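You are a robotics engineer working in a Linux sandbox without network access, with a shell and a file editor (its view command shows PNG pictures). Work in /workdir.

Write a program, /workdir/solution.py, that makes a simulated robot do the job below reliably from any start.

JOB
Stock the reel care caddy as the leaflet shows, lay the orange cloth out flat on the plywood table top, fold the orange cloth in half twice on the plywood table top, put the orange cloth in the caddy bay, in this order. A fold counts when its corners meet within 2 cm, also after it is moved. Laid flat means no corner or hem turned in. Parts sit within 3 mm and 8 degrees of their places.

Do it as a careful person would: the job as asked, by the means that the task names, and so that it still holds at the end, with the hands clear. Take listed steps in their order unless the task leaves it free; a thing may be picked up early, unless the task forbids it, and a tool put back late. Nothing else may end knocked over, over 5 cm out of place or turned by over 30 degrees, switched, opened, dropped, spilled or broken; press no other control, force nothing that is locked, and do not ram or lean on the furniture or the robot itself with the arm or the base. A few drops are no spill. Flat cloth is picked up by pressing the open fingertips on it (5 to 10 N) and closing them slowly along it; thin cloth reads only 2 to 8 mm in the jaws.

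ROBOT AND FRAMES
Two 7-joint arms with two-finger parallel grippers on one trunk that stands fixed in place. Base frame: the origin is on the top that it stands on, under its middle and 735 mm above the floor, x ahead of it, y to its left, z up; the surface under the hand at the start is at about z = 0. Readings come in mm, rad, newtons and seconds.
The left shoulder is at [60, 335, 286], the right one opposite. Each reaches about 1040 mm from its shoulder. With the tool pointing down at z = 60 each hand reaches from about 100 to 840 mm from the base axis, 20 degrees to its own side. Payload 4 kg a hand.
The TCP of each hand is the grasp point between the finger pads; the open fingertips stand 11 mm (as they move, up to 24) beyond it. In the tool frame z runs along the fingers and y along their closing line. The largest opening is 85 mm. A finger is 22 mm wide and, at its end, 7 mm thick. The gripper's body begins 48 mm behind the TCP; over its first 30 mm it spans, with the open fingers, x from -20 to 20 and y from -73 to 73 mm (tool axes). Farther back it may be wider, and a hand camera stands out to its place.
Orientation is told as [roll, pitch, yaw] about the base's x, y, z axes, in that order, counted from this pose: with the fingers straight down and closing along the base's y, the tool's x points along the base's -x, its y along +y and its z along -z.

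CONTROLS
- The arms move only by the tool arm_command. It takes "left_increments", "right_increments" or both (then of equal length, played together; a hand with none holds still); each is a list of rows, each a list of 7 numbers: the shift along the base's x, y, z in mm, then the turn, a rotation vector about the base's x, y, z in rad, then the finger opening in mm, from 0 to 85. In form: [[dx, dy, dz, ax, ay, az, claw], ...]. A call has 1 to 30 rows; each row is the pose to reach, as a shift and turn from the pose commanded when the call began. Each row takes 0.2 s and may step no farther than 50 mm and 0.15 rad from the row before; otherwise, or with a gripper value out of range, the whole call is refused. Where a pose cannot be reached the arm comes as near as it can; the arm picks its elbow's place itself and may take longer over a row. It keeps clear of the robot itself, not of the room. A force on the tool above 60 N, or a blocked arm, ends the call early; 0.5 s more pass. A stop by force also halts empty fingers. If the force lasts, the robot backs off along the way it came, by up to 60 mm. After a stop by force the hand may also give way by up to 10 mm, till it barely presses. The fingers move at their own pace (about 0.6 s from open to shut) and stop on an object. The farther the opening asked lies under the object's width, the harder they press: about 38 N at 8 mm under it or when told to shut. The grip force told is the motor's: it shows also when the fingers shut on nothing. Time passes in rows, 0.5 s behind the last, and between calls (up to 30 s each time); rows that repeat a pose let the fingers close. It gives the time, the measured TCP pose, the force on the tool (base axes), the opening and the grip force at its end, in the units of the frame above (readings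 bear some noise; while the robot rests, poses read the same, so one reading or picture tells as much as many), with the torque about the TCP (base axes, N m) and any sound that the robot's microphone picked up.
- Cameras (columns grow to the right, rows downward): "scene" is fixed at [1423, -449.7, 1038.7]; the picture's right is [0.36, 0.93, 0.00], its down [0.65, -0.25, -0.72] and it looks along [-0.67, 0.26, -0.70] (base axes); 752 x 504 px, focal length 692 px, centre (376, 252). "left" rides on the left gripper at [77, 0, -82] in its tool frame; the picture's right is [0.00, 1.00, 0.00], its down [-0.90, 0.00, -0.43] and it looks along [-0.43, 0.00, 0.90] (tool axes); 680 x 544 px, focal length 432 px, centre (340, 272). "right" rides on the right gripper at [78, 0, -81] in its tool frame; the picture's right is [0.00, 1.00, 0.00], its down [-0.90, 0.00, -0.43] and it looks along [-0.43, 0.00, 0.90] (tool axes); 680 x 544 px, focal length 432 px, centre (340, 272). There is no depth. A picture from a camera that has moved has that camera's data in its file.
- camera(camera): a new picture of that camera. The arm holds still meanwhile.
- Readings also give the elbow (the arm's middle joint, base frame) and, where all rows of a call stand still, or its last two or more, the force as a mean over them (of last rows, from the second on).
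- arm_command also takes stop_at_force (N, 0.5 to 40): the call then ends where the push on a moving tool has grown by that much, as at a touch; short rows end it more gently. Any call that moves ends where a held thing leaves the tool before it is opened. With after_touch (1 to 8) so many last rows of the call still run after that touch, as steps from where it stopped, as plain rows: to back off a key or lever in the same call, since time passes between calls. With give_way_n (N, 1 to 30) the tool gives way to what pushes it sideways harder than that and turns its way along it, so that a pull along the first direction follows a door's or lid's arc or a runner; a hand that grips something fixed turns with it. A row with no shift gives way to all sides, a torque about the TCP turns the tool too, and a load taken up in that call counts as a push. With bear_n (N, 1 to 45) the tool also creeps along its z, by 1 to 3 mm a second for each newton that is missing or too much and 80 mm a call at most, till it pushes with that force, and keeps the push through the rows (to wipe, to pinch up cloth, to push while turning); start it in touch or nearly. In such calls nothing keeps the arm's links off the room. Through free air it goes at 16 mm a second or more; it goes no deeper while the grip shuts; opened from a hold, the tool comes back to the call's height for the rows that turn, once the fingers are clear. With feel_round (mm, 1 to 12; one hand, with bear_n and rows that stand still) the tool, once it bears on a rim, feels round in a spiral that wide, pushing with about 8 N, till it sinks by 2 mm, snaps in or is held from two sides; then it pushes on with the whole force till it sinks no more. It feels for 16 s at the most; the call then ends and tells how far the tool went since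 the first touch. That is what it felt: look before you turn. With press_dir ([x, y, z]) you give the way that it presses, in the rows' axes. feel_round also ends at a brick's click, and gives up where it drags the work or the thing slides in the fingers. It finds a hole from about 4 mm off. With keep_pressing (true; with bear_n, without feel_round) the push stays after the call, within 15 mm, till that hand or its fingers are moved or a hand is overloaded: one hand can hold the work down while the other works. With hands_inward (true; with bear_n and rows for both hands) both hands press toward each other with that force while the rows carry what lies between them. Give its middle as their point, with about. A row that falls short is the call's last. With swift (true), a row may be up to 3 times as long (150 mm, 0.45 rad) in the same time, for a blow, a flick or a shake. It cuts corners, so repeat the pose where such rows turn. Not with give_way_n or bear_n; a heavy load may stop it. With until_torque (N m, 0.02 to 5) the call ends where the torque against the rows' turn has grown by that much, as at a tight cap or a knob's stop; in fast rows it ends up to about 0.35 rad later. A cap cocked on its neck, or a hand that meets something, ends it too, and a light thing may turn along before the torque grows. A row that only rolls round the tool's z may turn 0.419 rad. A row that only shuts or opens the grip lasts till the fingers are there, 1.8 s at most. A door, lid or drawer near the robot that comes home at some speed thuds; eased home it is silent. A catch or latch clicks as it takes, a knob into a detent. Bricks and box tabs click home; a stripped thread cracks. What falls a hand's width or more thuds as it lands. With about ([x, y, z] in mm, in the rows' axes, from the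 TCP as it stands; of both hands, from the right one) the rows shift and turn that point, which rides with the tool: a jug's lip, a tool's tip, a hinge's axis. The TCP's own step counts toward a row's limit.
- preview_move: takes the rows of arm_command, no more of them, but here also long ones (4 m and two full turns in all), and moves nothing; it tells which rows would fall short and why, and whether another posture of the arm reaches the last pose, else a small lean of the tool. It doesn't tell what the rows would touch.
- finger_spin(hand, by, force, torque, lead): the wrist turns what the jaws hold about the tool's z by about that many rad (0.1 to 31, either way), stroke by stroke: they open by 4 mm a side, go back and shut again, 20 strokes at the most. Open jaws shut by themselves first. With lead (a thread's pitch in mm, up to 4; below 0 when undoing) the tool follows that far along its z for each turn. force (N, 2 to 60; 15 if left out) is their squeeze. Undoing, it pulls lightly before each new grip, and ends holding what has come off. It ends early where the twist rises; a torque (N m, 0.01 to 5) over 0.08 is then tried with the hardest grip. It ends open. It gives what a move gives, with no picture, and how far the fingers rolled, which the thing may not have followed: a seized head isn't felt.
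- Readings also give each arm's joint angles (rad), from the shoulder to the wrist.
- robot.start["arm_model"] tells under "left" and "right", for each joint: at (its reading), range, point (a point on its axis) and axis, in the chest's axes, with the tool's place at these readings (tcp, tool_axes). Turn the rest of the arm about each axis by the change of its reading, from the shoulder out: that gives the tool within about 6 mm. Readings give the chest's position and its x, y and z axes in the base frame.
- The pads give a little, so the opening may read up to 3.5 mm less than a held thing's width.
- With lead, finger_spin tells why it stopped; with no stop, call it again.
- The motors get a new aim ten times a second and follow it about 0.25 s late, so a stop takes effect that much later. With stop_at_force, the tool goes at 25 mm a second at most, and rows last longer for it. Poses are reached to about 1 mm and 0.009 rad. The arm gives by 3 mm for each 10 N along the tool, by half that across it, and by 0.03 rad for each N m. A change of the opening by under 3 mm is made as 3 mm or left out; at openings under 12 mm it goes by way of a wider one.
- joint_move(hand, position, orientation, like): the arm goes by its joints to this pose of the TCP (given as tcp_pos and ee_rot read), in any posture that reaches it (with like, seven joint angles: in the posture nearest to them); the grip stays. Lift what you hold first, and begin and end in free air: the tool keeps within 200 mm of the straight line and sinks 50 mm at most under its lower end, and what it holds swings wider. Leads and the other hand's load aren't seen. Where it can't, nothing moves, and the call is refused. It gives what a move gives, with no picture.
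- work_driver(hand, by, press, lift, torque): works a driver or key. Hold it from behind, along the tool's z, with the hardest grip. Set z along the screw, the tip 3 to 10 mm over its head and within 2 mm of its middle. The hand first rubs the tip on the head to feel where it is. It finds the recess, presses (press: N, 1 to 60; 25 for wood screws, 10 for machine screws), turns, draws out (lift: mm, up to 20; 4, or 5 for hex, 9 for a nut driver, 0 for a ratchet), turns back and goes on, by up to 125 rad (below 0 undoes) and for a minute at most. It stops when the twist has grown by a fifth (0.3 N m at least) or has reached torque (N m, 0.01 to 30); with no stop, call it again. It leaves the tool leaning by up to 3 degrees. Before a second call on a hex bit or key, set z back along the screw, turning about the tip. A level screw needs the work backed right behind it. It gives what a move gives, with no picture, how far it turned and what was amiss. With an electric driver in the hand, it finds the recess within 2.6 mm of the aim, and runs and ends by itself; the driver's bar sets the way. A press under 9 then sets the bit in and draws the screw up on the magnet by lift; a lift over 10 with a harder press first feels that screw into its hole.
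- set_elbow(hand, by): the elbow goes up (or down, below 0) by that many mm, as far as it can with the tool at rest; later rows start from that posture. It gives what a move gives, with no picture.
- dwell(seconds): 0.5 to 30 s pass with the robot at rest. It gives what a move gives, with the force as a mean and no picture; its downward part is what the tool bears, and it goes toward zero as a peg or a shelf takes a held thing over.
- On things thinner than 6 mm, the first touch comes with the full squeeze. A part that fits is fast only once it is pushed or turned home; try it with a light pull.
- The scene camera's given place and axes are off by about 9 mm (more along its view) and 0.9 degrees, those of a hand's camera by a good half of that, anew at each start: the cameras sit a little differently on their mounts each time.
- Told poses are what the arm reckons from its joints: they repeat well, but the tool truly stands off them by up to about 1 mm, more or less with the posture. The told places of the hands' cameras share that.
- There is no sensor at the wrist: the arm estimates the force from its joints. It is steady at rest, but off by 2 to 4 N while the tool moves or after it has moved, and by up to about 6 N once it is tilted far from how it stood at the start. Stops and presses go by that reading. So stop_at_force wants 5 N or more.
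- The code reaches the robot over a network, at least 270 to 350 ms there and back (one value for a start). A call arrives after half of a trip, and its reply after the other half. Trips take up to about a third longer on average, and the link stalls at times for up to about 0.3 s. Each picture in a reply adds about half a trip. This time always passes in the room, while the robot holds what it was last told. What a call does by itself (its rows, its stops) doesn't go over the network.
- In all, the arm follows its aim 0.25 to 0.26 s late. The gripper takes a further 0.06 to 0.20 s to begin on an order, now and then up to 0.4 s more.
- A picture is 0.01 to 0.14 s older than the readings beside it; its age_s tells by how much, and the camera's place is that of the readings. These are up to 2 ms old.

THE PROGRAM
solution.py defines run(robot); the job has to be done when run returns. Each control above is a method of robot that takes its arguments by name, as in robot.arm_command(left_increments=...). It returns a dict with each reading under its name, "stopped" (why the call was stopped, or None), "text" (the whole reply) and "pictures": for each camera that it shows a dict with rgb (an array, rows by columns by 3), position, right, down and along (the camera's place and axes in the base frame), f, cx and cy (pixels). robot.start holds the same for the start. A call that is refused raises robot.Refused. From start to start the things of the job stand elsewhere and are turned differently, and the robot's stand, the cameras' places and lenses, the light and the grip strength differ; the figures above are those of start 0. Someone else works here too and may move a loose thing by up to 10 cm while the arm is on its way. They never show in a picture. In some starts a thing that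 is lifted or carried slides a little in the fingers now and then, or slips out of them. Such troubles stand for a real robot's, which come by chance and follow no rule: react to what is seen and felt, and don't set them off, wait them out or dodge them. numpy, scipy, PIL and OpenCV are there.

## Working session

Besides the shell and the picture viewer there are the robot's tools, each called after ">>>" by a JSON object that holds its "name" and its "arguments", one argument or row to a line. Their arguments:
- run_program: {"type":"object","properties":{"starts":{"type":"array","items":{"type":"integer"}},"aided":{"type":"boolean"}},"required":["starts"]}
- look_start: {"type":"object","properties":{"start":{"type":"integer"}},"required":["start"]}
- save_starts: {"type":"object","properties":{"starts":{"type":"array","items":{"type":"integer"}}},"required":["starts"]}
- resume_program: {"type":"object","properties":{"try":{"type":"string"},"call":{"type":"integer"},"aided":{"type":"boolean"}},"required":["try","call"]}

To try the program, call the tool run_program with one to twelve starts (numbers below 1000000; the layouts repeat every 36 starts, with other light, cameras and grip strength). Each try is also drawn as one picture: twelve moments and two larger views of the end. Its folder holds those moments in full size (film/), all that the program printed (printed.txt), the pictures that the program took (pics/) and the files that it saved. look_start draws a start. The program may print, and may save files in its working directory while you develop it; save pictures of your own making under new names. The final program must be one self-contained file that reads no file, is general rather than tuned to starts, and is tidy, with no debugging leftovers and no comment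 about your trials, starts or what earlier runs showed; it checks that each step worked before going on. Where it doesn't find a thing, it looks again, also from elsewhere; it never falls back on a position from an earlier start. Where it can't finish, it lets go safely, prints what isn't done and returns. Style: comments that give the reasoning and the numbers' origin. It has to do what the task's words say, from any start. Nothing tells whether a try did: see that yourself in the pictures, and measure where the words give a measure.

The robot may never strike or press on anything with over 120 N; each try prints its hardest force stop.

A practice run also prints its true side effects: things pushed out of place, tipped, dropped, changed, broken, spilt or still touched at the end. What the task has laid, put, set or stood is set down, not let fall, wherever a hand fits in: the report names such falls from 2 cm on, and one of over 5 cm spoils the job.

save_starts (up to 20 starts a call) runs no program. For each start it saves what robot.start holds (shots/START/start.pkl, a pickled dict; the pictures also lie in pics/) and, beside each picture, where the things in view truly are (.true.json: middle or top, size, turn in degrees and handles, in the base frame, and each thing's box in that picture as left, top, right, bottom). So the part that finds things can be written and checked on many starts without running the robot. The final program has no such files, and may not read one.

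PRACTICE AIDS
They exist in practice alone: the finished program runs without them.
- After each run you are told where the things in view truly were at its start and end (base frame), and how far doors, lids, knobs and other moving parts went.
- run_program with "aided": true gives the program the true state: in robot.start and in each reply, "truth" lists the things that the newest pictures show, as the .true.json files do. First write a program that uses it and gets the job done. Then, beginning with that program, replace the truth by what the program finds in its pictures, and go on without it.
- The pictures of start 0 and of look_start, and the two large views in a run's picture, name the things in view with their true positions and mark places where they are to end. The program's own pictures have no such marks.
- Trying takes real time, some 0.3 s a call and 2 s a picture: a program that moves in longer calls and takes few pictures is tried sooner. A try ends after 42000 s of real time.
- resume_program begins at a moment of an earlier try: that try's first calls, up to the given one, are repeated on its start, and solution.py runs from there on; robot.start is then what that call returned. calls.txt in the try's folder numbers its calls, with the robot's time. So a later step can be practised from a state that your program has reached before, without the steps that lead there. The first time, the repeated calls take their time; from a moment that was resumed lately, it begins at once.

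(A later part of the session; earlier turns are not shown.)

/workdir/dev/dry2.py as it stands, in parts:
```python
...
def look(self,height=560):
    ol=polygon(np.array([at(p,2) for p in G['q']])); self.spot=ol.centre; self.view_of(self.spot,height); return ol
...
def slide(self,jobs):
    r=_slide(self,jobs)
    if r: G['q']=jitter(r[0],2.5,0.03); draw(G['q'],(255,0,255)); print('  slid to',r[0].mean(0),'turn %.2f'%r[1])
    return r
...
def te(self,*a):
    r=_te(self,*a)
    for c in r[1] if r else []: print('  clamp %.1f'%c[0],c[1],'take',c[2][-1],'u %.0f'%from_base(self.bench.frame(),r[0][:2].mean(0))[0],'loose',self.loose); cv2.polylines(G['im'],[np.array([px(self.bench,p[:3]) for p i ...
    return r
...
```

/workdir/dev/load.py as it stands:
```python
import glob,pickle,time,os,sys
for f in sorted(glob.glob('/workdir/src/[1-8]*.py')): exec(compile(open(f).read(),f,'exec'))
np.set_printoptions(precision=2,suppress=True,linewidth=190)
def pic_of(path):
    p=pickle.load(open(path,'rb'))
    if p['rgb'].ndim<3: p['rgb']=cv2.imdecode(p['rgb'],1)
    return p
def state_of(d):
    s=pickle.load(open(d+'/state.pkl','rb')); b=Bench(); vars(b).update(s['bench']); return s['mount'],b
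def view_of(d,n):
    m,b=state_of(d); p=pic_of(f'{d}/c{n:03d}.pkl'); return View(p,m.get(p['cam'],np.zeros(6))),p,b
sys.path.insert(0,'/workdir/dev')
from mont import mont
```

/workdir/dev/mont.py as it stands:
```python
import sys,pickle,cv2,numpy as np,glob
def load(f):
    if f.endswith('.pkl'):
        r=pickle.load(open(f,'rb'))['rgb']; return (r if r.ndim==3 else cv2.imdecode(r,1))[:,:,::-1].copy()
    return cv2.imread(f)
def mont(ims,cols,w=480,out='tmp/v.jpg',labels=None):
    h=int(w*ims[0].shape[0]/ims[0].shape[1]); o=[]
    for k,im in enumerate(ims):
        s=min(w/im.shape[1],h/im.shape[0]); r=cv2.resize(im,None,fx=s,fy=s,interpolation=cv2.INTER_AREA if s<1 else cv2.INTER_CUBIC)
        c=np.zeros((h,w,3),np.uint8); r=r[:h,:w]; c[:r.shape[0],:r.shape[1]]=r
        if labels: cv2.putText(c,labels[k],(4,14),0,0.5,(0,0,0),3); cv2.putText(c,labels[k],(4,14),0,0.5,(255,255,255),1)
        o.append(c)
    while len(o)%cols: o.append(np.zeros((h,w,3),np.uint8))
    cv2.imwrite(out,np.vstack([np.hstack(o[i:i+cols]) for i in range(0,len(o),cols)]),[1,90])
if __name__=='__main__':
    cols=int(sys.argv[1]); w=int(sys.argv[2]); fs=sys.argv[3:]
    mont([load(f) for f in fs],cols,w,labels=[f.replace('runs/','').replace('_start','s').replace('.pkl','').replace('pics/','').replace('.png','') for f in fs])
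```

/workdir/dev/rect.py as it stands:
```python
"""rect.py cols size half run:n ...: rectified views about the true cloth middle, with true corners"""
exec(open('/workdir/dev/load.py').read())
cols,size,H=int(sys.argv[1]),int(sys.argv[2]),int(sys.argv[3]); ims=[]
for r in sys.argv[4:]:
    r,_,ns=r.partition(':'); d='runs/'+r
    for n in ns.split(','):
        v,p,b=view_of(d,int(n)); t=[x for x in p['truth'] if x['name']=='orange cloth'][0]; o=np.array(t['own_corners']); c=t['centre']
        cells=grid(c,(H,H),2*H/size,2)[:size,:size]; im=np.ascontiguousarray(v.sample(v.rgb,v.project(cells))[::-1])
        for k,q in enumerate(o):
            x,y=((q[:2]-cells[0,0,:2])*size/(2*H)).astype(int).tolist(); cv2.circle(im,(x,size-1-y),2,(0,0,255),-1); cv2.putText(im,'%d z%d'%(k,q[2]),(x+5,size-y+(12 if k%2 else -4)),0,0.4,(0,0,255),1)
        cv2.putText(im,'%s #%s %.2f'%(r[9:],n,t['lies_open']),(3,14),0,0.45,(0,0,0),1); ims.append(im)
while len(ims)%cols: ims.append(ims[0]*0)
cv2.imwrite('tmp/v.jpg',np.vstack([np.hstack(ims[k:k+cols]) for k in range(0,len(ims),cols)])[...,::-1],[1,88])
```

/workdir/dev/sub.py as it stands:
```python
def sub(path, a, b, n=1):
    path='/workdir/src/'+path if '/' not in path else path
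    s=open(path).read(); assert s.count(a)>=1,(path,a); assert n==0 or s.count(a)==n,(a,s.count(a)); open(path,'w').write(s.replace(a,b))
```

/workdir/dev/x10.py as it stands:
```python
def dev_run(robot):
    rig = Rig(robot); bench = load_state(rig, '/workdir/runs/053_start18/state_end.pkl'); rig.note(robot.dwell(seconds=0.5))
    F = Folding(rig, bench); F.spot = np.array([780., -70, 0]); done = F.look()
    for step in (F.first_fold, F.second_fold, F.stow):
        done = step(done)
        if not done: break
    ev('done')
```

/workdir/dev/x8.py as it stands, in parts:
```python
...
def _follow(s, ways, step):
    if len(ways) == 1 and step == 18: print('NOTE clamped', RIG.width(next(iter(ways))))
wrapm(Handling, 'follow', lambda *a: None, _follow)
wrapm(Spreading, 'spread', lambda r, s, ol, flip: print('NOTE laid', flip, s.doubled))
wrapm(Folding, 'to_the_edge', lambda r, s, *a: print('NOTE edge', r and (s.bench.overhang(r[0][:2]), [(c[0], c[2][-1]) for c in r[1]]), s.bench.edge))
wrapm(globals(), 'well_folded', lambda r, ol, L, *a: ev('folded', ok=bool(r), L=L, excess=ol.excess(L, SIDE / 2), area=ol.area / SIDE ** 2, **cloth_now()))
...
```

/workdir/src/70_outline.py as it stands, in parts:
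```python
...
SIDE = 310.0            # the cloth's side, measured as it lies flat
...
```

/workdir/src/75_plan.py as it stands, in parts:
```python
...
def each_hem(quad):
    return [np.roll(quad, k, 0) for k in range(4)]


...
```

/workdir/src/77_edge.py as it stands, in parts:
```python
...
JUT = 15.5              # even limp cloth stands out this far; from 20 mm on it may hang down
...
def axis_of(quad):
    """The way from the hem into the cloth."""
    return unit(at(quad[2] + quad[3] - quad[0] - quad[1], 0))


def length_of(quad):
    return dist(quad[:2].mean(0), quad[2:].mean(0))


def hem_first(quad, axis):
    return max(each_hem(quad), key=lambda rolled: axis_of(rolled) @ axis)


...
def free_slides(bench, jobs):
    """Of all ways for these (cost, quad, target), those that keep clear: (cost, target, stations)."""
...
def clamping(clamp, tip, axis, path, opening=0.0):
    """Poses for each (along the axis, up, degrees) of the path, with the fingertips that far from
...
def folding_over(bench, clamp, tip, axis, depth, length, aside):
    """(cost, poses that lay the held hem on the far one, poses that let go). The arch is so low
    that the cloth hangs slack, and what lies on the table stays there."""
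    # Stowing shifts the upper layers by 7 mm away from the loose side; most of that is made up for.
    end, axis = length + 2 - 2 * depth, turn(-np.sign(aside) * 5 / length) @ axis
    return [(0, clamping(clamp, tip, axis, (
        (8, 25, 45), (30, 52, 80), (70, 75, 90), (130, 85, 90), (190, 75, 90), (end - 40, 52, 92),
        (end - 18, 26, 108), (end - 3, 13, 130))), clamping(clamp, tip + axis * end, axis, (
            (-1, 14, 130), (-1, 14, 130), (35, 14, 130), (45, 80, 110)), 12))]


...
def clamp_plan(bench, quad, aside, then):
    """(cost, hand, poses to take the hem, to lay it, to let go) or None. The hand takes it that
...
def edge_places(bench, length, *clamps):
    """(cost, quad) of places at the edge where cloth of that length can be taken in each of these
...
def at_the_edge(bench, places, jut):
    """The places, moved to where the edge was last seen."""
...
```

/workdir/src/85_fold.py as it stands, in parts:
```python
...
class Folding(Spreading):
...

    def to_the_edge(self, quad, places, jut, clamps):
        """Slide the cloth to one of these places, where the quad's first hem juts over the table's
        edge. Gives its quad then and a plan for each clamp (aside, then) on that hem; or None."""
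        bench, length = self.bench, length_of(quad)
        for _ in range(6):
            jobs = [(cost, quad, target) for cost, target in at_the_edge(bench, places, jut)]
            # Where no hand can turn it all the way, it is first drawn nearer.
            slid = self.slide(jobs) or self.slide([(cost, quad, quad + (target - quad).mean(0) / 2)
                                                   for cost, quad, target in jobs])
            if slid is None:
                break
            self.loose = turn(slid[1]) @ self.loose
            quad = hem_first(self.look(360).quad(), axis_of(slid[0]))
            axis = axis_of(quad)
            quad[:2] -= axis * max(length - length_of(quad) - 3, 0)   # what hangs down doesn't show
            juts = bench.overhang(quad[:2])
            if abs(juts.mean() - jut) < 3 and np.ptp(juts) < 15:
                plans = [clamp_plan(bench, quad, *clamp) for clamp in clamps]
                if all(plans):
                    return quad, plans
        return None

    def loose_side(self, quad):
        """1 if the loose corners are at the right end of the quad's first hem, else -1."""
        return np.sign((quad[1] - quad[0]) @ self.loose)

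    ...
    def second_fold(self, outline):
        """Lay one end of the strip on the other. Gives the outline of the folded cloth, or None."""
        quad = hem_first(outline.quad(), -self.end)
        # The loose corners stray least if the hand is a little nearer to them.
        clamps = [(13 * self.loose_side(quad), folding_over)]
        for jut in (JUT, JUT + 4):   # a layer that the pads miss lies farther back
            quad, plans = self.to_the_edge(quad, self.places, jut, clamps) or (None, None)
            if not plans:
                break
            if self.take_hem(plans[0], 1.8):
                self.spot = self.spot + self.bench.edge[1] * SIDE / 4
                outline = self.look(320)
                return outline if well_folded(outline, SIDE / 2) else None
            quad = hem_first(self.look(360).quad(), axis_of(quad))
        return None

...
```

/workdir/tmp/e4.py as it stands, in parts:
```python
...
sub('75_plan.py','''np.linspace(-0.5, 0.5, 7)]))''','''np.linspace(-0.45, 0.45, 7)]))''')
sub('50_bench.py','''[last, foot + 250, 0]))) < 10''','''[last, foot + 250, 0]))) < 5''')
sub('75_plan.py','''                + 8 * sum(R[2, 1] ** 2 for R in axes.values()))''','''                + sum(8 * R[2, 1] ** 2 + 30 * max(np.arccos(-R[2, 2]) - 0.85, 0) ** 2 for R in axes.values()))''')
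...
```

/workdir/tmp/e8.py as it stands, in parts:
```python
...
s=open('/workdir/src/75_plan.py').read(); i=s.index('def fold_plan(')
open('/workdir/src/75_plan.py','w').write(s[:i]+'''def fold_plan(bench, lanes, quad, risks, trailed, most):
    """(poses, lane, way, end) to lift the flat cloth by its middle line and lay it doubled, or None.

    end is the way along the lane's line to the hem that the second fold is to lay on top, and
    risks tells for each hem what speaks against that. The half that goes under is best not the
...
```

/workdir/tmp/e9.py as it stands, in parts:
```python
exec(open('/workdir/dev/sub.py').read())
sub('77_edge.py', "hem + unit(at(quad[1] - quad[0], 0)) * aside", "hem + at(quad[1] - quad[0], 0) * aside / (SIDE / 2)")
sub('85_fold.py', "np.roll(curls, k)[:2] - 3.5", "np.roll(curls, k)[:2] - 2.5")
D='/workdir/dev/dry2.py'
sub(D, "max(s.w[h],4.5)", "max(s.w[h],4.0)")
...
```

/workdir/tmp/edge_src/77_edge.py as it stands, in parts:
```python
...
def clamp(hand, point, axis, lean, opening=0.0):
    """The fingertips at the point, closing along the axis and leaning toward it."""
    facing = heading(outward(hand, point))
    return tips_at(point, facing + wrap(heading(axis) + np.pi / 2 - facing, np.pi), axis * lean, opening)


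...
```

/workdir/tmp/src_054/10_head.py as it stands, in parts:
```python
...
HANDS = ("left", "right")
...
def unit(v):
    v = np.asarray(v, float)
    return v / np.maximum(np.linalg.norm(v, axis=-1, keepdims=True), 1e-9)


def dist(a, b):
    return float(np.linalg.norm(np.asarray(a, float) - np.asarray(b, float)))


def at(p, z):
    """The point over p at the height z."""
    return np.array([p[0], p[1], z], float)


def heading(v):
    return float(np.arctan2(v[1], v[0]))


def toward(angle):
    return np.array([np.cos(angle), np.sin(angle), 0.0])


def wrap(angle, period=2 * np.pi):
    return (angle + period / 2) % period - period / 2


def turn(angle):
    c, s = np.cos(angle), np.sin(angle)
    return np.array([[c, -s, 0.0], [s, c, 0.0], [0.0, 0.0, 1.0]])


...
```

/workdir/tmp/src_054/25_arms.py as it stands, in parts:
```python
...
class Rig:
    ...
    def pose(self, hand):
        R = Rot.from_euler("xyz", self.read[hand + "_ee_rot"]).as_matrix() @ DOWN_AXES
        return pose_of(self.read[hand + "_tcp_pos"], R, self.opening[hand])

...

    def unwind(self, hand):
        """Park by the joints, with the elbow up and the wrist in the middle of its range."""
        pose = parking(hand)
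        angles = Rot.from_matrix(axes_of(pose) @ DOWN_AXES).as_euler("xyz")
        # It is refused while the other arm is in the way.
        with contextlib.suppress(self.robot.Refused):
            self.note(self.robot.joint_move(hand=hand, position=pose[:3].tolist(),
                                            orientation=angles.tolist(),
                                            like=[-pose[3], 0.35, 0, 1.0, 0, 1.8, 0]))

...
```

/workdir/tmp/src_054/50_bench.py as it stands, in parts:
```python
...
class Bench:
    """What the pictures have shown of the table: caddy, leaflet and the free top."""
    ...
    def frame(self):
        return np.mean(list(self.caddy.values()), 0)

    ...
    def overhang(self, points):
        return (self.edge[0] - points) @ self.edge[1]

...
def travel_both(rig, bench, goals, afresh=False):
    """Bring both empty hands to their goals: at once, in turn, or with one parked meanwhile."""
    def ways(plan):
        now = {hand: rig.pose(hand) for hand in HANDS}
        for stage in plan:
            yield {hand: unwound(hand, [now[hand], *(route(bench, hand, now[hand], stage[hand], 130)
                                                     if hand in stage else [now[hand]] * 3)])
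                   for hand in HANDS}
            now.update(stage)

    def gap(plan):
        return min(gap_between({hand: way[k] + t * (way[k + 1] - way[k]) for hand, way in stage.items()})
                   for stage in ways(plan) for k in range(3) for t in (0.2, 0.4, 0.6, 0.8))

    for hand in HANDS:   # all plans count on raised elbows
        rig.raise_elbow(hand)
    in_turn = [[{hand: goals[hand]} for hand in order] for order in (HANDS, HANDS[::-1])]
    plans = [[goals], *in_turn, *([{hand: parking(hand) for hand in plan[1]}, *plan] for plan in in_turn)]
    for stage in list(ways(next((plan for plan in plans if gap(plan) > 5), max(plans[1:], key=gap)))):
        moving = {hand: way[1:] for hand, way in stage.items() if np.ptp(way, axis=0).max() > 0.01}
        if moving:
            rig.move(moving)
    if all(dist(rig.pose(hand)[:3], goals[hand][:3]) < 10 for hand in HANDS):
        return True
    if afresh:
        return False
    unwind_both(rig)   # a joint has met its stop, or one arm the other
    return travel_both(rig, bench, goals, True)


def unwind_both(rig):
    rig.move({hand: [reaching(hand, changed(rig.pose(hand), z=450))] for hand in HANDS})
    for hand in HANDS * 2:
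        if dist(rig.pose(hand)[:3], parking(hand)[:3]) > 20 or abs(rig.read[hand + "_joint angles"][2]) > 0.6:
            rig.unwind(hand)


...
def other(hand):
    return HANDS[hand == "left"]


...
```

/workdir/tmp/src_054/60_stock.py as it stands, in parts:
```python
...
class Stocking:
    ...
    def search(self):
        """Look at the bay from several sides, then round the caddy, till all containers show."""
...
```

View /workdir/runs/055_start18/film.png

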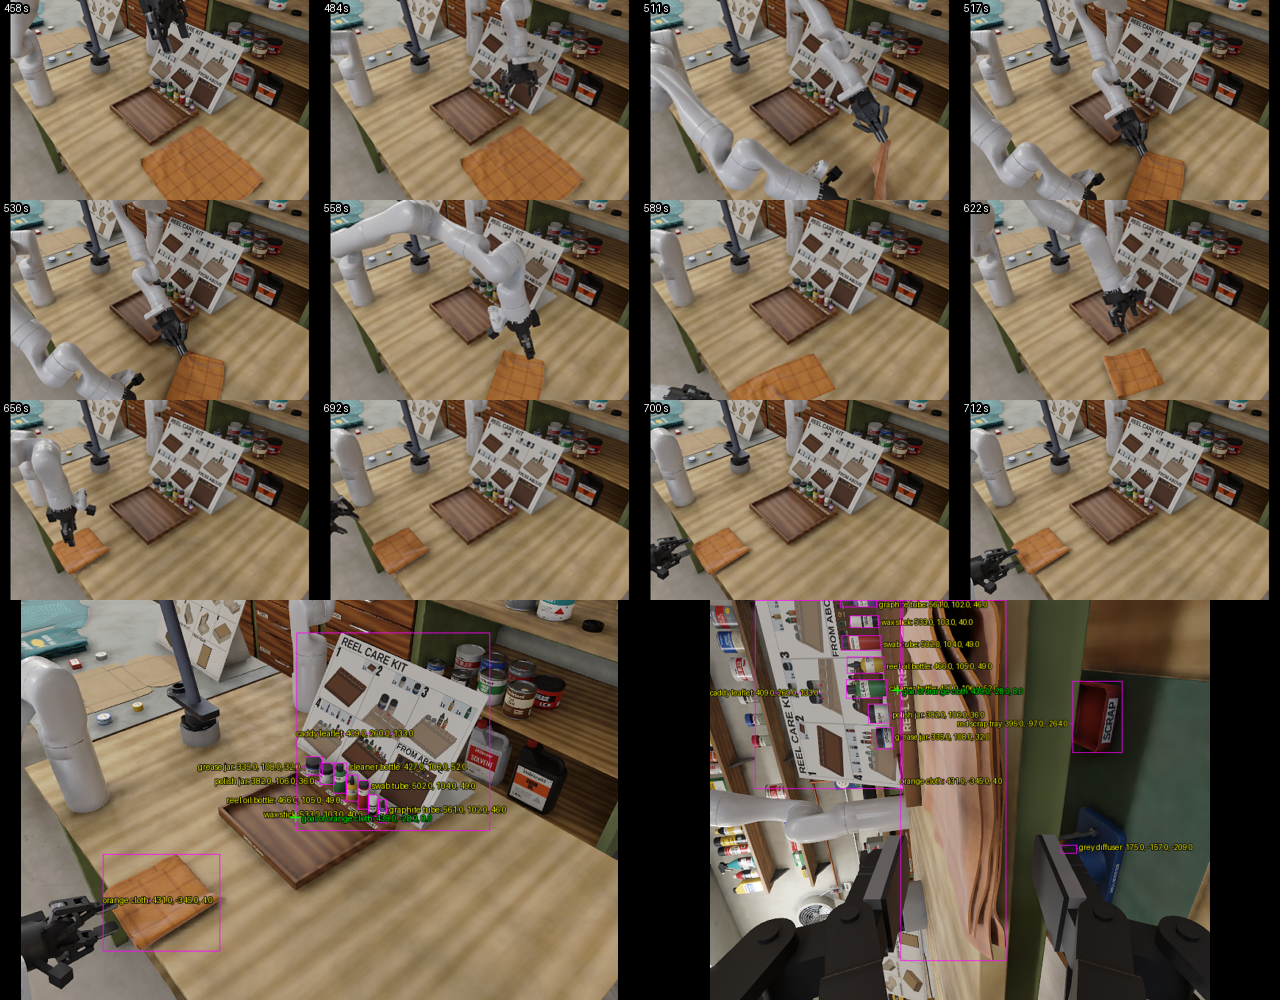

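```bash
cd /workdir; grep "^  #\(5[89]\|6[0-9]\|8[89]\|9[0-9]\|10[0-9]\|11[0-9]\) " runs/055_start18/log.txt | cut -c1-260
```

```text
  #58 picture right
  #59 586s/687r   | l [499.5 400.3 450.5] F[-2  0 -1] w85.0 g0 q3,5,6,7 [ 0.6 -0.2  1.8  0.2] ez678 | r [ 632.2 -456.7  147.1] F[-2  1  0] w49.9 g0 q3,5,6,7 [-0.6 -1.1  0.3  1.2] ez604
  #60 589s/694r   | r [ 631.  -460.7    5.5] F[-2 -2  2] w49.9 g0 q3,5,6,7 [-0.6 -1.1  0.8  1.3] ez310
  #61 592s/702r  {'stop_at_force': 10} | r [ 638.6 -427.3    6.4] F[-3 -2  3] w49.9 g0 q3,5,6,7 [-0.7 -1.2  0.8  1.4] ez300
  #62 594s/718r   | r [ 638.7 -426.9    7.6] F[-2 -1  5] w2.0 g34 q3,5,6,7 [-0.7 -1.2  0.8  1.4] ez300
  #63 599s/761r   | r [ 656.1 -340.    93.8] F[-2  0  1] w1.6 g34 q3,5,6,7 [ 0.3 -2.7  0.   2.4] ez612
  #64 600s/770r dwell {'seconds': 0.5}
  #65 606s/822r   | r [ 703.3 -105.7   28.4] F[1 1 4] w1.6 g34 q3,5,6,7 [ 0.4 -2.6 -1.1  2.2] ez400
  #66 609s/846r   | r [712.2 -64.8  98.4] F[-2 -1  1] w12.5 g0 q3,5,6,7 [ 0.3 -2.6 -0.9  2.1] ez495
  #67 612s/852r   | l [500.1 400.  449.7] F[-1  0  0] w84.6 g0 q3,5,6,7 [ 0.6 -0.2  1.8  0.2] ez676 | r [ 620.5 -201.5  215.8] F[ 0 -1  1] w85.0 g0 q3,5,6,7 [-0.6 -2.7 -0.7  2.8] ez648
  #68 picture right
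  #69 616s/861r   | l [500.2 399.3 450.3] F[ 0  1 -1] w84.6 g0 q3,5,6,7 [ 0.6 -0.2  1.8  0.2] ez678 | r [ 615.4 -178.3  497.2] F[-3 -2  1] w85.0 g0 q3,5,6,7 [-1.  -2.5 -1.8  2.9] ez638
  #88 661s/1098r   | l [500.1 399.9 450.1] F[-1 -1 -1] w84.6 g0 q3,5,6,7 [ 0.6 -0.2  1.8  0.2] ez678 | r [ 341.7 -342.   256. ] F[-2  0  0] w85.0 g0 q3,5,6,7 [-2.2 -2.2 -1.2  2. ] ez599
  #89 picture right
  #90 665s/1109r set_elbow {'by': 163.49335433097787} | r [ 341.8 -342.   256.1] F[-2 -1 -1] w85.0 g0 q3,5,6,7 [-2.2 -2.5 -0.9  2.5] ez669
  #91 668s/1114r   | l [500.4 399.8 449.9] F[ 0  0 -1] w84.6 g0 q3,5,6,7 [ 0.6 -0.2  1.8  0.2] ez676 | r [ 351.8 -457.1  150.9] F[-2  0  0] w50.3 g0 q3,5,6,7 [-1.7 -2.4 -1.4  2.8] ez421
  #92 670s/1120r   | r [ 352.5 -463.9   18.4] F[-4 -2  2] w50.3 g0 q3,5,6,7 [-1.9 -2.3 -1.9  3.1] ez43 TXT: right hand out of reach, approached as far as the arm can: row 7 (row 7: joint 2, 7 at its end (1 is at the shoulder); short by 12.0 mm and 0.035 rad)
  #93 672s/1123r  {'stop_at_force': 10} | r [ 351.5 -452.2   16.5] F[-4 -2  1] w50.3 g0 q3,5,6,7 [-1.8 -2.3 -1.8  3.1] ez43 TXT: right hand out of reach, approached as far as the arm can: row 1 (row 1: joint 2, 7 at its end (1 is at the shoulder); short by 25.
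  #94 674s/1129r   | r [ 351.5 -452.1   16.4] F[-4 -2  1] w0.0 g24 q3,5,6,7 [-1.8 -2.3 -1.8  3.1] ez43
  #95 676s/1133r   | r [ 352.2 -445.8   15.6] F[-3 -2  1] w50.3 g0 q3,5,6,7 [-1.8 -2.3 -1.8  3.1] ez43 TXT: right hand out of reach, approached as far as the arm can: row 1 (row 1: joint 2, 7 at its end (1 is at the shoulder); short by 7.0 mm and 0.017 rad)
  #96 677s/1135r set_elbow {'by': 368.9418460217301} | r [ 352.2 -445.8   15.6] F[-3 -2  1] w50.3 g0 q3,5,6,7 [-1.8 -2.3 -1.8  3.1] ez43
  #97 680s/1140r   | l [499.9 400.1 450. ] F[-1 -2 -1] w85.0 g0 q3,5,6,7 [ 0.6 -0.2  1.8  0.2] ez678 | r [ 359.  -457.1  151.3] F[-2 -1  2] w50.3 g0 q3,5,6,7 [-1.9 -2.2 -1.6  2.6] ez317
  #98 682s/1143r   | r [ 359.  -464.6   16.5] F[-3 -2  2] w50.3 g0 q3,5,6,7 [-1.9 -2.2 -1.9  3.1] ez42 TXT: right hand out of reach, approached as far as the arm can: row 7 (row 7: joint 2, 7 at its end (1 is at the shoulder); short by 11.0 mm and 0.035 rad)
  #99 684s/1145r  {'stop_at_force': 10} | r [ 359.2 -451.9   15.9] F[-5 -2  1] w50.3 g0 q3,5,6,7 [-1.8 -2.3 -1.8  3.1] ez44 TXT: right hand out of reach, approached as far as the arm can: row 1 (row 1: joint 2, 7 at its end (1 is at the shoulder); short by 25.
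  #100 686s/1148r   | r [ 359.4 -452.1   16. ] F[-5 -2  1] w0.0 g23 q3,5,6,7 [-1.8 -2.3 -1.8  3.1] ez44
  #101 687s/1150r   | r [ 359.1 -440.    13.4] F[-4 -3  2] w50.3 g0 q3,5,6,7 [-1.8 -2.3 -1.8  3.1] ez43 TXT: right hand out of reach, approached as far as the arm can: row 2 (row 2: joint 2, 7 at its end (1 is at the shoulder); short by 13.0 mm and 0.017 rad)
  #102 689s/1152r set_elbow {'by': 368.07148903739386} | r [ 359.3 -440.1   13.6] F[-4 -3  2] w50.3 g0 q3,5,6,7 [-1.8 -2.3 -1.8  3.1] ez43
  #103 692s/1160r   | l [499.8 400.2 449.7] F[-3 -1 -1] w84.6 g0 q3,5,6,7 [ 0.6 -0.2  1.8  0.2] ez678 | r [ 344.7 -456.6  151.1] F[-2 -2  0] w50.3 g0 q3,5,6,7 [-1.9 -2.2 -1.6  2.6] ez316
  #104 694s/1166r   | r [ 344.7 -464.    18. ] F[-2 -2  2] w50.3 g0 q3,5,6,7 [-1.9 -2.3 -1.9  3.1] ez42 TXT: right hand out of reach, approached as far as the arm can: row 7 (row 7: joint 2, 7 at its end (1 is at the shoulder); short by 11.0 mm and 0.035 rad)
  #105 696s/1169r  {'stop_at_force': 10} | r [ 344.9 -452.    15.8] F[-2 -3  2] w50.3 g0 q3,5,6,7 [-1.8 -2.3 -1.8  3.1] ez43 TXT: right hand out of reach, approached as far as the arm can: row 1 (row 1: joint 2, 7 at its end (1 is at the shoulder); short by 25
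  #106 698s/1175r   | r [ 345.1 -452.    15.8] F[-2 -3  2] w0.0 g28 q3,5,6,7 [-1.8 -2.3 -1.8  3.1] ez43
  #107 699s/1179r   | r [ 344.7 -440.    13.4] F[-2 -3  1] w50.3 g0 q3,5,6,7 [-1.8 -2.3 -1.8  3.1] ez43 TXT: right hand out of reach, approached as far as the arm can: row 2 (row 2: joint 2, 7 at its end (1 is at the shoulder); short by 13.0 mm and 0.017 rad)
  #108 picture scene
  #109 701s/1185r set_elbow {'by': 369.1248140368874} | r [ 344.7 -440.    13.5] F[-2 -3  1] w50.3 g0 q3,5,6,7 [-1.8 -2.3 -1.8  3.1] ez43
  #110 704s/1193r   | l [499.6 400.1 450.2] F[-2  0 -1] w85.0 g0 q3,5,6,7 [ 0.6 -0.2  1.8  0.2] ez678 | r [ 414.8 -456.5  151.5] F[-3 -1  1] w50.3 g0 q3,5,6,7 [-1.9 -2.2 -1.6  2.6] ez325
  #111 707s/1198r   | r [ 413.2 -464.1   16.9] F[-4 -2  2] w50.3 g0 q3,5,6,7 [-2.  -2.2 -1.9  3.1] ez41 TXT: right hand out of reach, approached as far as the arm can: row 7 (row 7: joint 2, 7 at its end (1 is at the shoulder); short by 11.0 mm and 0.035 rad)
  #112 708s/1202r  {'stop_at_force': 10} | r [ 413.5 -452.3   15.3] F[-2 -3  0] w50.3 g0 q3,5,6,7 [-2.  -2.2 -1.8  3.1] ez41 TXT: right hand out of reach, approached as far as the arm can: row 1 (row 1: joint 2, 7 at its end (1 is at the shoulder); short by 25
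  #113 710s/1207r   | r [ 413.6 -452.4   15.3] F[-2 -3 -1] w0.0 g24 q3,5,6,7 [-2.  -2.2 -1.8  3.1] ez41
  #114 712s/1212r   | r [ 413.3 -439.9   13.5] F[-2 -2  1] w50.3 g0 q3,5,6,7 [-1.9 -2.2 -1.8  3.1] ez42 TXT: right hand out of reach, approached as far as the arm can: row 2 (row 2: joint 2, 7 at its end (1 is at the shoulder); short by 13.0 mm and 0.017 rad)
```

```bash
cd /workdir; for d in runs/053_start*; do echo -n "$d "; grep -o "^  #[0-9]* [0-9]*s/[0-9]*r" $d/log.txt | awk '{print $2}' | awk -F'[s/r]' 'BEGIN{n=300} {if($1>=n){printf "%s/%s ",$1,$3; n+=200}; l=$1"/"$3} END{print "end",l}'; done; stat -c '%y %n' runs/053_start*/log.txt | cut -c12-19,36-; nproc
```

```text
runs/053_start1 300/915 501/2253 701/3677 end 772/4063
runs/053_start12 301/920 501/2538 701/4192 908/5084 1101/6330 end 1129/6464
runs/053_start14 301/919 503/2667 end 666/3665
runs/053_start16 302/946 500/2659 707/3996 901/5410 1100/6694 end 1128/6843
runs/053_start18 300/923 500/2561 end 697/3762
runs/053_start20 302/957 501/2328 700/3901 903/4865 end 903/4865
runs/053_start21 302/959 501/2669 701/4076 end 775/4473
runs/053_start33 300/948 503/2222 701/3872 end 865/4670
runs/053_start4 304/931 501/2623 700/4192 902/5176 1100/6420 end 1116/6471
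runs/053_start5 301/978 502/2385 706/3781 900/4915 1101/5813 end 1132/5919
runs/053_start7 300/928 500/2677 701/4243 900/5251 1100/6559 1301/7610 end 1346/7937
runs/053_start8 301/961 500/2345 702/4058 900/5199 1100/6321 end 1226/6834
07:11:09 runs/053_start1/log.txt
07:51:56 runs/053_start12/log.txt
07:04:33 runs/053_start14/log.txt
07:57:31 runs/053_start16/log.txt
07:06:10 runs/053_start18/log.txt
07:25:16 runs/053_start20/log.txt
07:18:00 runs/053_start21/log.txt
07:22:02 runs/053_start33/log.txt
07:51:19 runs/053_start4/log.txt
07:42:50 runs/053_start5/log.txt
08:16:24 runs/053_start7/log.txt
07:58:01 runs/053_start8/log.txt
2
```

```bash
cd /workdir; cat > dev/q.py <<'E'
import re,sys,glob,numpy as np
for d in sorted(glob.glob('runs/'+sys.argv[1])):
    out=[]; last={}
    for l in open(d+'/log.txt'):
        if l.startswith('EV') and any(k in l[:40] for k in ('fold1','fold2','stowed','stocked')): out.append('<'+l.split('"')[3]+'>')
        n=re.match(r'  #(\d+) ',l)
        for m in re.finditer(r'\| ([lr]) \[[^\]]*\].*?q3,5,6,7 \[([^\]]*)\] ez(-?\d+)',l):
            q=np.array(m[2].split(),float); s=(q[2]<-0.2,abs(q[0])>1.5)
            if s!=last.get(m[1],(False,False)): out.append('%s#%s%s'%(m[1],n[1],('F'*int(s[0])+'W'*int(s[1])) or '.'))
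            last[m[1]]=s
        if 'out of reach' in l: out.append('!')
    print(d[5:],' '.join(out))
E
python3 dev/q.py '053_*'
```

```text
053_start1 <stocked> l#194F ! l#201. l#203F ! <fold1> <fold2> <stowed>
053_start12 <stocked> <fold1> <fold2> <stowed>
053_start14 <stocked> <fold1> <fold2> <stowed>
053_start16 <stocked> <fold1> <fold2> <stowed>
053_start18 <stocked> l#203F l#207. l#210F l#216. <fold1> <fold2> <stowed>
053_start20 <stocked> <fold1> <fold2> <stowed>
053_start21 <stocked> <fold1> <fold2> <stowed>
053_start33 <stocked> <fold1> <fold2> <stowed>
053_start4 <stocked> <fold1> <fold1> <fold1> l#393F l#395. <fold1>
053_start5 <stocked>
053_start7 <stocked> l#297F l#300. l#306F l#308. r#309F r#310. <fold1> <fold1> <fold2> <stowed>
053_start8 <stocked> l#383F l#386. <fold1> <fold2> <stowed>
```

```bash
cd /workdir; python3 dev/rect.py 3 450 230 055_start18:47,58,70; python3 - <<'E'
exec(open('/workdir/dev/load.py').read())
s=pickle.load(open('runs/053_start18/state_end.pkl','rb')); b=Bench(); vars(b).update(s['bench'])
q=np.array([[682.45, -55.47,2], [833.89, -334.3,2], [972.52, -256.43,2], [814.5, 21.57,2]]); q=hem_first(q,np.array([.5,-.87,0]))
P=at_the_edge(b,edge_places(b,SIDE,(0,folding_over)),JUT)
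for c,t,st in itertools.islice(free_slides(b,[(c,q,t) for c,t in P]),2): print(c,t[:2].mean(0),[(int(p[0]),int(p[1]),round(a,2)) for p,a in st[::3]])
E
```

```text
4.652349830073666 [ 674.34 -417.26    0.  ] [(782, -78, np.float64(-1.06)), (780, -79, np.float64(-0.94)), (773, -84, np.float64(-0.8)), (763, -93, np.float64(-0.63)), (751, -105, np.float64(-0.44)), (737, -122, np.float64(-0.23)), (723, -144, np.float64(-0.0)), (709, -170, np.float64(0.25)), (696, -201, np.float64(0.52)), (686, -238, np.float64(0.81)), (678, -281, np.float64(1.12)), (674, -329, np.float64(1.46))]
4.701074077283502 [ 674.34 -417.26    0.  ] [(782, -78, np.float64(-1.06)), (780, -79, np.float64(-0.86)), (773, -84, np.float64(-0.63)), (763, -93, np.float64(-0.37)), (751, -105, np.float64(-0.1)), (737, -122, np.float64(0.2)), (723, -144, np.float64(0.51)), (709, -170, np.float64(0.7)), (696, -201, np.float64(0.87)), (686, -238, np.float64(1.05)), (678, -281, np.float64(1.26)), (674, -329, np.float64(1.49))]Traceback (most recent call last):
  File "/workdir/dev/rect.py", line 7, in <module>
    v,p,b=view_of(d,int(n)); t=[x for x in p['truth'] if x['name']=='orange cloth'][0]; o=np.array(t['own_corners']); c=t['centre']
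          ~~~~~~~^^^^^^^^^^
  File "<string>", line 11, in view_of
  File "<string>", line 9, in state_of
FileNotFoundError: [Errno 2] No such file or directory: 'runs/055_start18/state.pkl'
```

View /workdir/tmp/v.jpg

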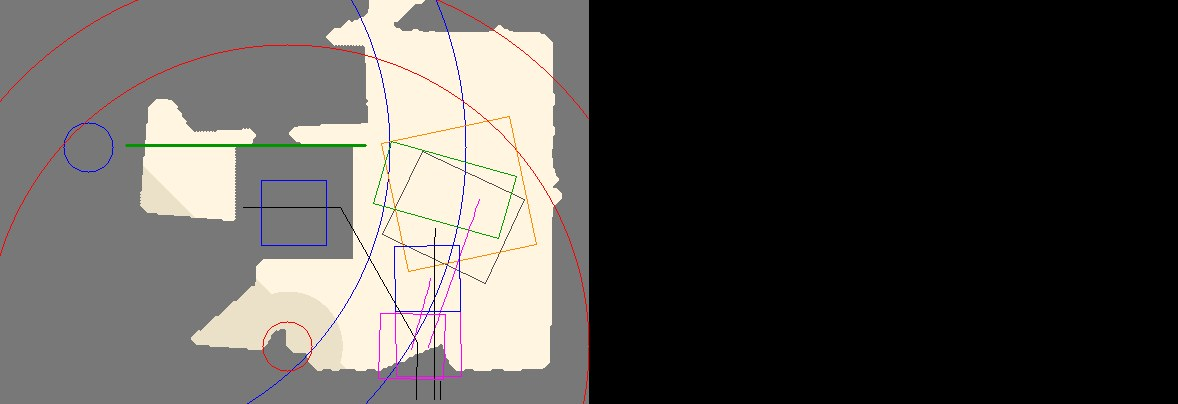

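```bash
cd /workdir; cp runs/053_start18/state_end.pkl runs/055_start18/state.pkl; python3 dev/rect.py 4 380 220 055_start18:47,58,70,89
```

```text
(no output)
```

View /workdir/tmp/v.jpg

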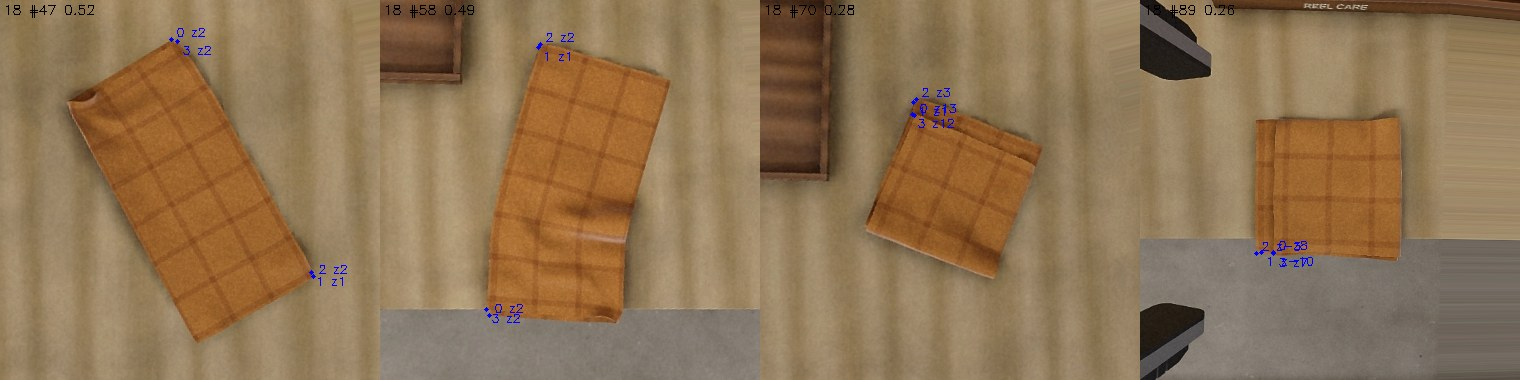

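```bash
cd /workdir; cat > dev/g8.py <<'E'
exec(open('/workdir/dev/load.py').read())
import json,re
for g in sys.argv[1:]:
  for d in sorted(glob.glob('runs/'+g)):
    st=None; prev=None; L=open(d+'/log.txt').readlines()
    for i,l in enumerate(L):
        if l.startswith('NOTE clamped') and st==1:
            w=l.split()[2]; mv=[x for x in L[i:i+9] if '| r [' in x and '| l' not in x]; 
            info=' '.join(re.search(r'r \[[^\]]* ([\d.]+)\] F\[[^\]]*?(-?\d+)\] w([\d.]+).*q3,5,6,7 (\[[^\]]*\])',x).expand(r'z\1 F\2 w\3') for x in mv[-2:])
            q=re.search(r'q3,5,6,7 (\[[^\]]*\])',mv[-2])[1]
        if l.startswith('NOTE edge') and st==1: edge=l
        if not l.startswith('EV '): continue
        e=json.loads(l[3:])
        if e['kind']=='look': before,prev=prev,e
        if e['kind']=='folded' and e.get('own'):
            o=np.array(e['own'])
            if e['L']>200: st=1; continue
            if st==1:
                ob=np.array(before['own']); moved=np.linalg.norm(o-ob,axis=1); top=np.argsort(moved)[2:]; bot=np.argsort(moved)[:2]; st=2
                a=unit(at(ob[bot].mean(0)-ob[top].mean(0),0)); b=state_of(d)[1]; inw=toward(b.frame()[2]+np.pi/2)
                arrs=[np.array(eval('['+x+']')) for x in re.findall(r'\[([-\d., e]+)\]',edge)]; p=[x for x in arrs if len(x)==7][0]
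                print('%-7s yaw %3.0f bend %5.2f far moved %3.0f  top-bot along %4.0f  w%s %s %s'%(d[5:].replace('start',''),np.degrees(wrap(heading(p[4:6])-heading(inw))),wrap(heading(a)-heading(inw)),(o-ob)[bot].mean(0)@a,(o[top].mean(0)-o[bot].mean(0))@a,w,info,q))
E
python3 dev/g8.py '05[0-5]_start*'
```

```text
Traceback (most recent call last):
  File "/workdir/dev/g8.py", line 9, in <module>
    info=' '.join(re.search(r'r \[[^\]]* ([\d.]+)\] F\[[^\]]*?(-?\d+)\] w([\d.]+).*q3,5,6,7 (\[[^\]]*\])',x).expand(r'z\1 F\2 w\3') for x in mv[-2:])
  File "/workdir/dev/g8.py", line 9, in <genexpr>
    info=' '.join(re.search(r'r \[[^\]]* ([\d.]+)\] F\[[^\]]*?(-?\d+)\] w([\d.]+).*q3,5,6,7 (\[[^\]]*\])',x).expand(r'z\1 F\2 w\3') for x in mv[-2:])
                  ^^^^^^^^^^^^^^^^^^^^^^^^^^^^^^^^^^^^^^^^^^^^^^^^^^^^^^^^^^^^^^^^^^^^^^^^^^^^^^^^^^^^^^^^^^^^^^^^^
AttributeError: 'NoneType' object has no attribute 'expand'
```

```bash
cd /workdir; sed -i 's/r \\\[\[^\\\]\]\* (\[\\d.\]+)\\\] F/r \\[[^\\]]* (-?[\\d.]+) *\\] F/' dev/g8.py; sed -i "s/if '| r \[' in x and '| l' not in x\]/if '| r [' in x and '| l' not in x and 'set_elbow' not in x]/" dev/g8.py; python3 dev/g8.py '05[0-5]_start*' 2>&1 | tail -30
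```

```text
051_0   yaw -29 bend -0.14 far moved  37  top-bot along   -4  w2.4 z30. F2 w2.4 z101.1 F1 w12.2 [ 0.3  0.6  1.2 -0.8]
051_10  yaw -23 bend -0.01 far moved   1  top-bot along   -1  w2.7 z30.3 F-2 w2.7 z100.9 F0 w12.8 [ 0.8 -0.   1.2 -0.5]
051_13  yaw -23 bend -0.02 far moved   3  top-bot along    0  w2.3 z30.1 F0 w2.3 z100.8 F-1 w12.4 [ 0.9 -0.1  1.2 -0.5]
051_15  yaw  -7 bend  0.04 far moved   2  top-bot along    5  w2.3 z31. F0 w2.3 z102.8 F-2 w12.4 [ 0.5  0.1  1.2 -0.7]
051_15  yaw  -7 bend  0.01 far moved   0  top-bot along   -0  w2.3 z30.5 F-1 w2.3 z103.2 F-2 w12.4 [ 0.7 -0.1  1.2 -0.6]
051_17  yaw -34 bend -0.12 far moved  35  top-bot along  -11  w2.4 z28.8 F-2 w2.4 z100.2 F-3 w12.4 [ 1.2 -0.5  1.1 -0.4]
051_2   yaw -23 bend -0.03 far moved   0  top-bot along   -1  w2.3 z30.7 F0 w2.3 z101.7 F0 w12.4 [ 0.3  0.5  1.2 -0.8]
051_24  yaw -31 bend -0.04 far moved  41  top-bot along   -4  w2.5 z29. F2 w2.5 z99.5 F1 w12.3 [ 1.2 -0.4  1.  -0.4]
051_3   yaw -26 bend -0.08 far moved   4  top-bot along   -1  w2.5 z29.9 F1 w2.5 z101.5 F-3 w12.2 [ 0.5  0.3  1.2 -0.7]
051_31  yaw -21 bend  0.02 far moved   5  top-bot along   10  w2.4 z31. F-2 w2.4 z100.5 F0 w12.2 [ 1.1 -0.5  0.7 -0.2]
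051_9   yaw -32 bend -0.06 far moved  10  top-bot along  -10  w2.4 z29.5 F-2 w2.4 z99.9 F-3 w12.3 [ 1.1 -0.2  1.1 -0.5]
052_15  yaw  -6 bend  0.01 far moved   2  top-bot along   -1  w2.3 z31.2 F-1 w2.3 z102.4 F-1 w12.4 [ 0.7 -0.   1.2 -0.6]
052_19  yaw  -7 bend  0.10 far moved  39  top-bot along   -6  w2.4 z30.9 F1 w2.4 z102.8 F0 w12.4 [ 0.8 -0.2  1.2 -0.5]
052_28  yaw -27 bend  0.04 far moved  43  top-bot along   -2  w2.4 z29.5 F1 w2.4 z99.9 F-3 w12.4 [ 1.  -0.2  1.1 -0.4]
052_9   yaw -20 bend  0.04 far moved  50  top-bot along   -8  w2.4 z31.6 F0 w2.4 z100.1 F-2 w12.3 [ 0.9 -0.1  1.  -0.5]
053_1   yaw  -8 bend -0.02 far moved   2  top-bot along    2  w2.5 z30.7 F0 w2.5 z103.2 F-1 w12.4 [ 0.7 -0.1  1.3 -0.6]
053_12  yaw -22 bend  0.00 far moved   2  top-bot along  -10  w2.4 z30.5 F2 w2.4 z101.4 F2 w12.2 [ 0.8 -0.1  1.1 -0.5]
053_14  yaw -16 bend -0.02 far moved  30  top-bot along   -3  w2.4 z31.8 F8 w2.4 z100.6 F2 w12.4 [ 0.7  0.1  1.3 -0.6]
053_16  yaw -20 bend  0.00 far moved   2  top-bot along   -5  w2.4 z30.3 F1 w2.4 z101.4 F0 w12.2 [ 0.9 -0.2  1.  -0.5]
053_18  yaw -30 bend -0.01 far moved  40  top-bot along  -10  w2.3 z29.8 F1 w2.3 z99.5 F1 w12.5 [ 1.1 -0.3  1.  -0.4]
053_20  yaw -14 bend  0.02 far moved   4  top-bot along   -4  w2.5 z30.3 F-2 w2.5 z102.7 F-3 w12.4 [ 0.8 -0.   1.2 -0.5]
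053_21  yaw -15 bend -0.01 far moved   3  top-bot along    0  w2.6 z30.7 F0 w2.6 z102.3 F0 w12.5 [ 0.7 -0.   1.3 -0.5]
053_33  yaw -20 bend  0.01 far moved  36  top-bot along   -2  w2.3 z30.6 F1 w2.3 z100.3 F-1 w12.4 [ 1.2 -0.6  0.7 -0.1]
053_7   yaw -22 bend -0.01 far moved  14  top-bot along   11  w2.3 z30.1 F-1 w2.3 z101.7 F0 w12.3 [ 0.8 -0.1  1.1 -0.5]
053_8   yaw -31 bend  0.07 far moved   9  top-bot along    3  w3.1 z28.9 F0 w2.7 z98.3 F1 w12.0 [ 1.3 -0.6  0.7 -0.1]
055_18  yaw -48 bend -0.19 far moved  49  top-bot along  -16  w2.0 z28.4 F4 w1.6 z98.4 F1 w12.5 [ 0.4 -2.6 -1.1  2.2]
```

```bash
cd /workdir; cat > tmp/e10.py <<'E'
exec(open('/workdir/dev/sub.py').read())
sub('25_arms.py', '''    def unwind(self, hand):
''', '''    def astray(self, hand, most=1.5):
        """Whether the wrist has flipped over, or the upper arm has rolled by more than that."""
        angles = self.read[hand + "_joint angles"]
        return angles[5] < -0.2 or abs(angles[2]) > most

    def unwind(self, hand):
''')
sub('50_bench.py', '''    for hand in HANDS:   # all plans count on raised elbows
''', '''    if afresh or any(map(rig.astray, HANDS)):
        unwind_both(rig)
    for hand in HANDS:   # all plans count on raised elbows
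''')
sub('50_bench.py', '''    if all(dist(rig.pose(hand)[:3], goals[hand][:3]) < 10 for hand in HANDS):
        return True
    if afresh:
        return False
    unwind_both(rig)   # a joint has met its stop, or one arm the other
    return travel_both(rig, bench, goals, True)
''', '''    # If they fall short, a joint has met its stop, or one arm the other.
    return (all(dist(rig.pose(hand)[:3], goals[hand][:3]) < 10 for hand in HANDS)
            or not afresh and travel_both(rig, bench, goals, True))
''')
sub('50_bench.py', '''> 20 or abs(rig.read[hand + "_joint angles"][2]) > 0.6:''', '''> 20 or rig.astray(hand, 0.6):''')
sub('77_edge.py', '''    return [(0, clamping(clamp, tip, axis, (
        (8, 25, 45), (30, 52, 80), (70, 75, 90), (130, 85, 90), (190, 75, 90), (end - 40, 52, 92),
        (end - 18, 26, 108), (end - 3, 13, 130))), clamping(clamp, tip + axis * end, axis, (
            (-1, 14, 130), (-1, 14, 130), (35, 14, 130), (45, 80, 110)), 12))]
''', '''    low = 15 + 9 * abs(np.sin(clamp.yaw))   # any lower, the finger would drag the layers under it
    lay = clamping(clamp, tip, axis, ((8, 25, 45), (30, 52, 80), (70, 75, 90), (130, 85, 90), (190, 75, 90),
                                      (end - 40, 52, 92), (end - 18, 27, 108), (end - 3, low - 1, 130)))
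    leave = clamping(clamp, tip, axis, ((end - 1, low + 1, 130), (end - 1, low + 1, 130),
                                        (end + 35, low + 3, 130), (end + 45, 80, 110)), 12)
    return [(0, lay, leave)]
''')
s=open('/workdir/src/85_fold.py').read(); i=s.index('    def to_the_edge('); j=s.index('    def loose_side(')
open('/workdir/src/85_fold.py','w').write(s[:i]+'''    def shift(self, jobs):
        """Slide the folded cloth for one of these jobs; gives its quad then, or None."""
        # Where no hand can turn it all the way, it is first drawn nearer.
        slid = self.slide(jobs) or self.slide([(cost, quad, quad + (target - quad).mean(0) / 2)
                                               for cost, quad, target in jobs])
        if slid is None:
            return None
        self.loose = turn(slid[1]) @ self.loose
        return hem_first(self.look(360).quad(), axis_of(slid[0]))

    def to_the_edge(self, quad, places, jut, clamps):
        """Slide the cloth to one of these places, where the quad's first hem juts over the table's
        edge. Gives its quad then and a plan for each clamp (aside, then) on that hem."""
        bench, length, taper = self.bench, length_of(quad), taper_of(quad)
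        for attempt in range(6):
            quad = self.shift([(cost, quad, target) for cost, target in at_the_edge(bench, places, jut)])
            if quad is None:
                break
            if attempt < 2 and length > 200 and abs(taper_of(quad) - taper) > 14:
                # A strip that is turned far buckles on one side; a pull at its far end draws it out.
                far = np.roll(quad, 2, 0)
                drawn = self.shift([(0, far, far + axis_of(quad) * back) for back in (70, 50)][:1])
                quad = quad if drawn is None else np.roll(drawn, 2, 0)
                continue
            axis = axis_of(quad)
            quad[:2] -= axis * max(length - length_of(quad) - 3, 0)   # what hangs down doesn't show
            juts = bench.overhang(quad[:2])
            if abs(juts.mean() - jut) < 3 and np.ptp(juts) < 15 and axis @ bench.edge[1] > np.cos(0.14):
                plans = [clamp_plan(bench, quad, *clamp) for clamp in clamps]
                if all(plans):
                    return quad, plans
        return None, None

'''+s[j:])
sub('85_fold.py', "[(0, far, far + axis_of(quad) * back) for back in (70, 50)][:1]", "[(0, far, far + 70 * axis_of(quad))]")
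sub('85_fold.py', " or (None, None)", "", 2)
sub('77_edge.py', '''def hem_first(''', '''def taper_of(quad):
    """By how much one side is longer than the other."""
    return dist(quad[0], quad[3]) - dist(quad[1], quad[2])


def hem_first(''')
sub('/workdir/dev/x8.py', "r and (s.bench.overhang(r[0][:2])", "r[1] and (s.bench.overhang(r[0][:2])")
sub('/workdir/dev/dry2.py', "for c in r[1] if r else []:", "for c in r[1] or []:")
E
python3 tmp/e10.py; grep -h "EV" runs/05[0-3]_start*/log.txt >/dev/null; python3 - <<'E'
exec(open('/workdir/dev/load.py').read())
import json
for d in sorted(glob.glob('runs/05[0-5]_start*')):
    st=None; out=[]
    for l in open(d+'/log.txt'):
        if not l.startswith('EV '): continue
        e=json.loads(l[3:])
        if e['kind']=='look':
            q=np.array([at(p,0) for p in e['quad']]); prev=q
            if st and e['area']>0.4: q=hem_first(q,inw); out.append('%d/%.2f'%(taper_of(q),wrap(heading(axis_of(q))-heading(inw))))
        if e['kind']=='fold1' and e['ok']:
            st=1; b=state_of(d)[1]; inw=toward(b.frame()[2]+np.pi/2); q=max(each_hem(prev),key=lambda q:length_of(q)+20*axis_of(q)@inw); out.append('| %d/%.2f ->'%(taper_of(q),wrap(heading(axis_of(q))-heading(inw))))
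        if e['kind']=='fold2': st=None
    if out: print(d[5:],*out)
E
```

```text
051_start0 | -1/-0.12 -> 28/-0.16 25/-0.14
051_start10 | -9/0.51 -> 4/-0.06 4/-0.03 6/-0.02
051_start13 | -2/0.27 -> 5/-0.05 5/-0.03
051_start15 | 1/-1.03 -> -1/0.00 13/0.00 | -2/-1.03 -> 4/0.01
051_start17 | -1/0.23 -> 16/-0.17 19/-0.10
051_start2 | -2/1.07 -> 3/-0.05 -6/-0.03
051_start24 | -10/0.28 -> -2/-0.04 -2/-0.04 -2/-0.04 -3/-0.04
051_start3 | 0/-0.04 -> 4/-0.07
051_start31 | -7/-1.04 -> 4/0.00 8/0.01 9/0.01
051_start9 | -5/0.26 -> 13/-0.09 12/-0.06
052_start15 | -1/-1.04 -> 0/0.01
052_start19 | 0/-1.03 -> 7/-0.01 8/-0.00
052_start28 | -7/0.55 -> -3/0.02 -5/0.03
052_start9 | 6/0.01 -> 1/0.02
053_start1 | -7/-1.03 -> -2/-0.01
053_start12 | 5/-0.00 -> 0/-0.01 -2/-0.00
053_start14 | 12/0.02 -> 13/-0.01 16/-0.02
053_start16 | 4/-0.02 -> -1/0.02
053_start18 | -4/0.51 -> 5/-0.05 6/-0.03
053_start20 | -1/0.02 -> -1/0.01
053_start21 | 2/-0.06 -> 2/-0.01
053_start33 | 6/-1.56 -> -1/0.02 -1/0.02
053_start7 | 9/0.02 -> 5/0.00
053_start8 | -6/0.52 -> 7/0.08
055_start18 | -2/0.51 -> 36/-0.21
```

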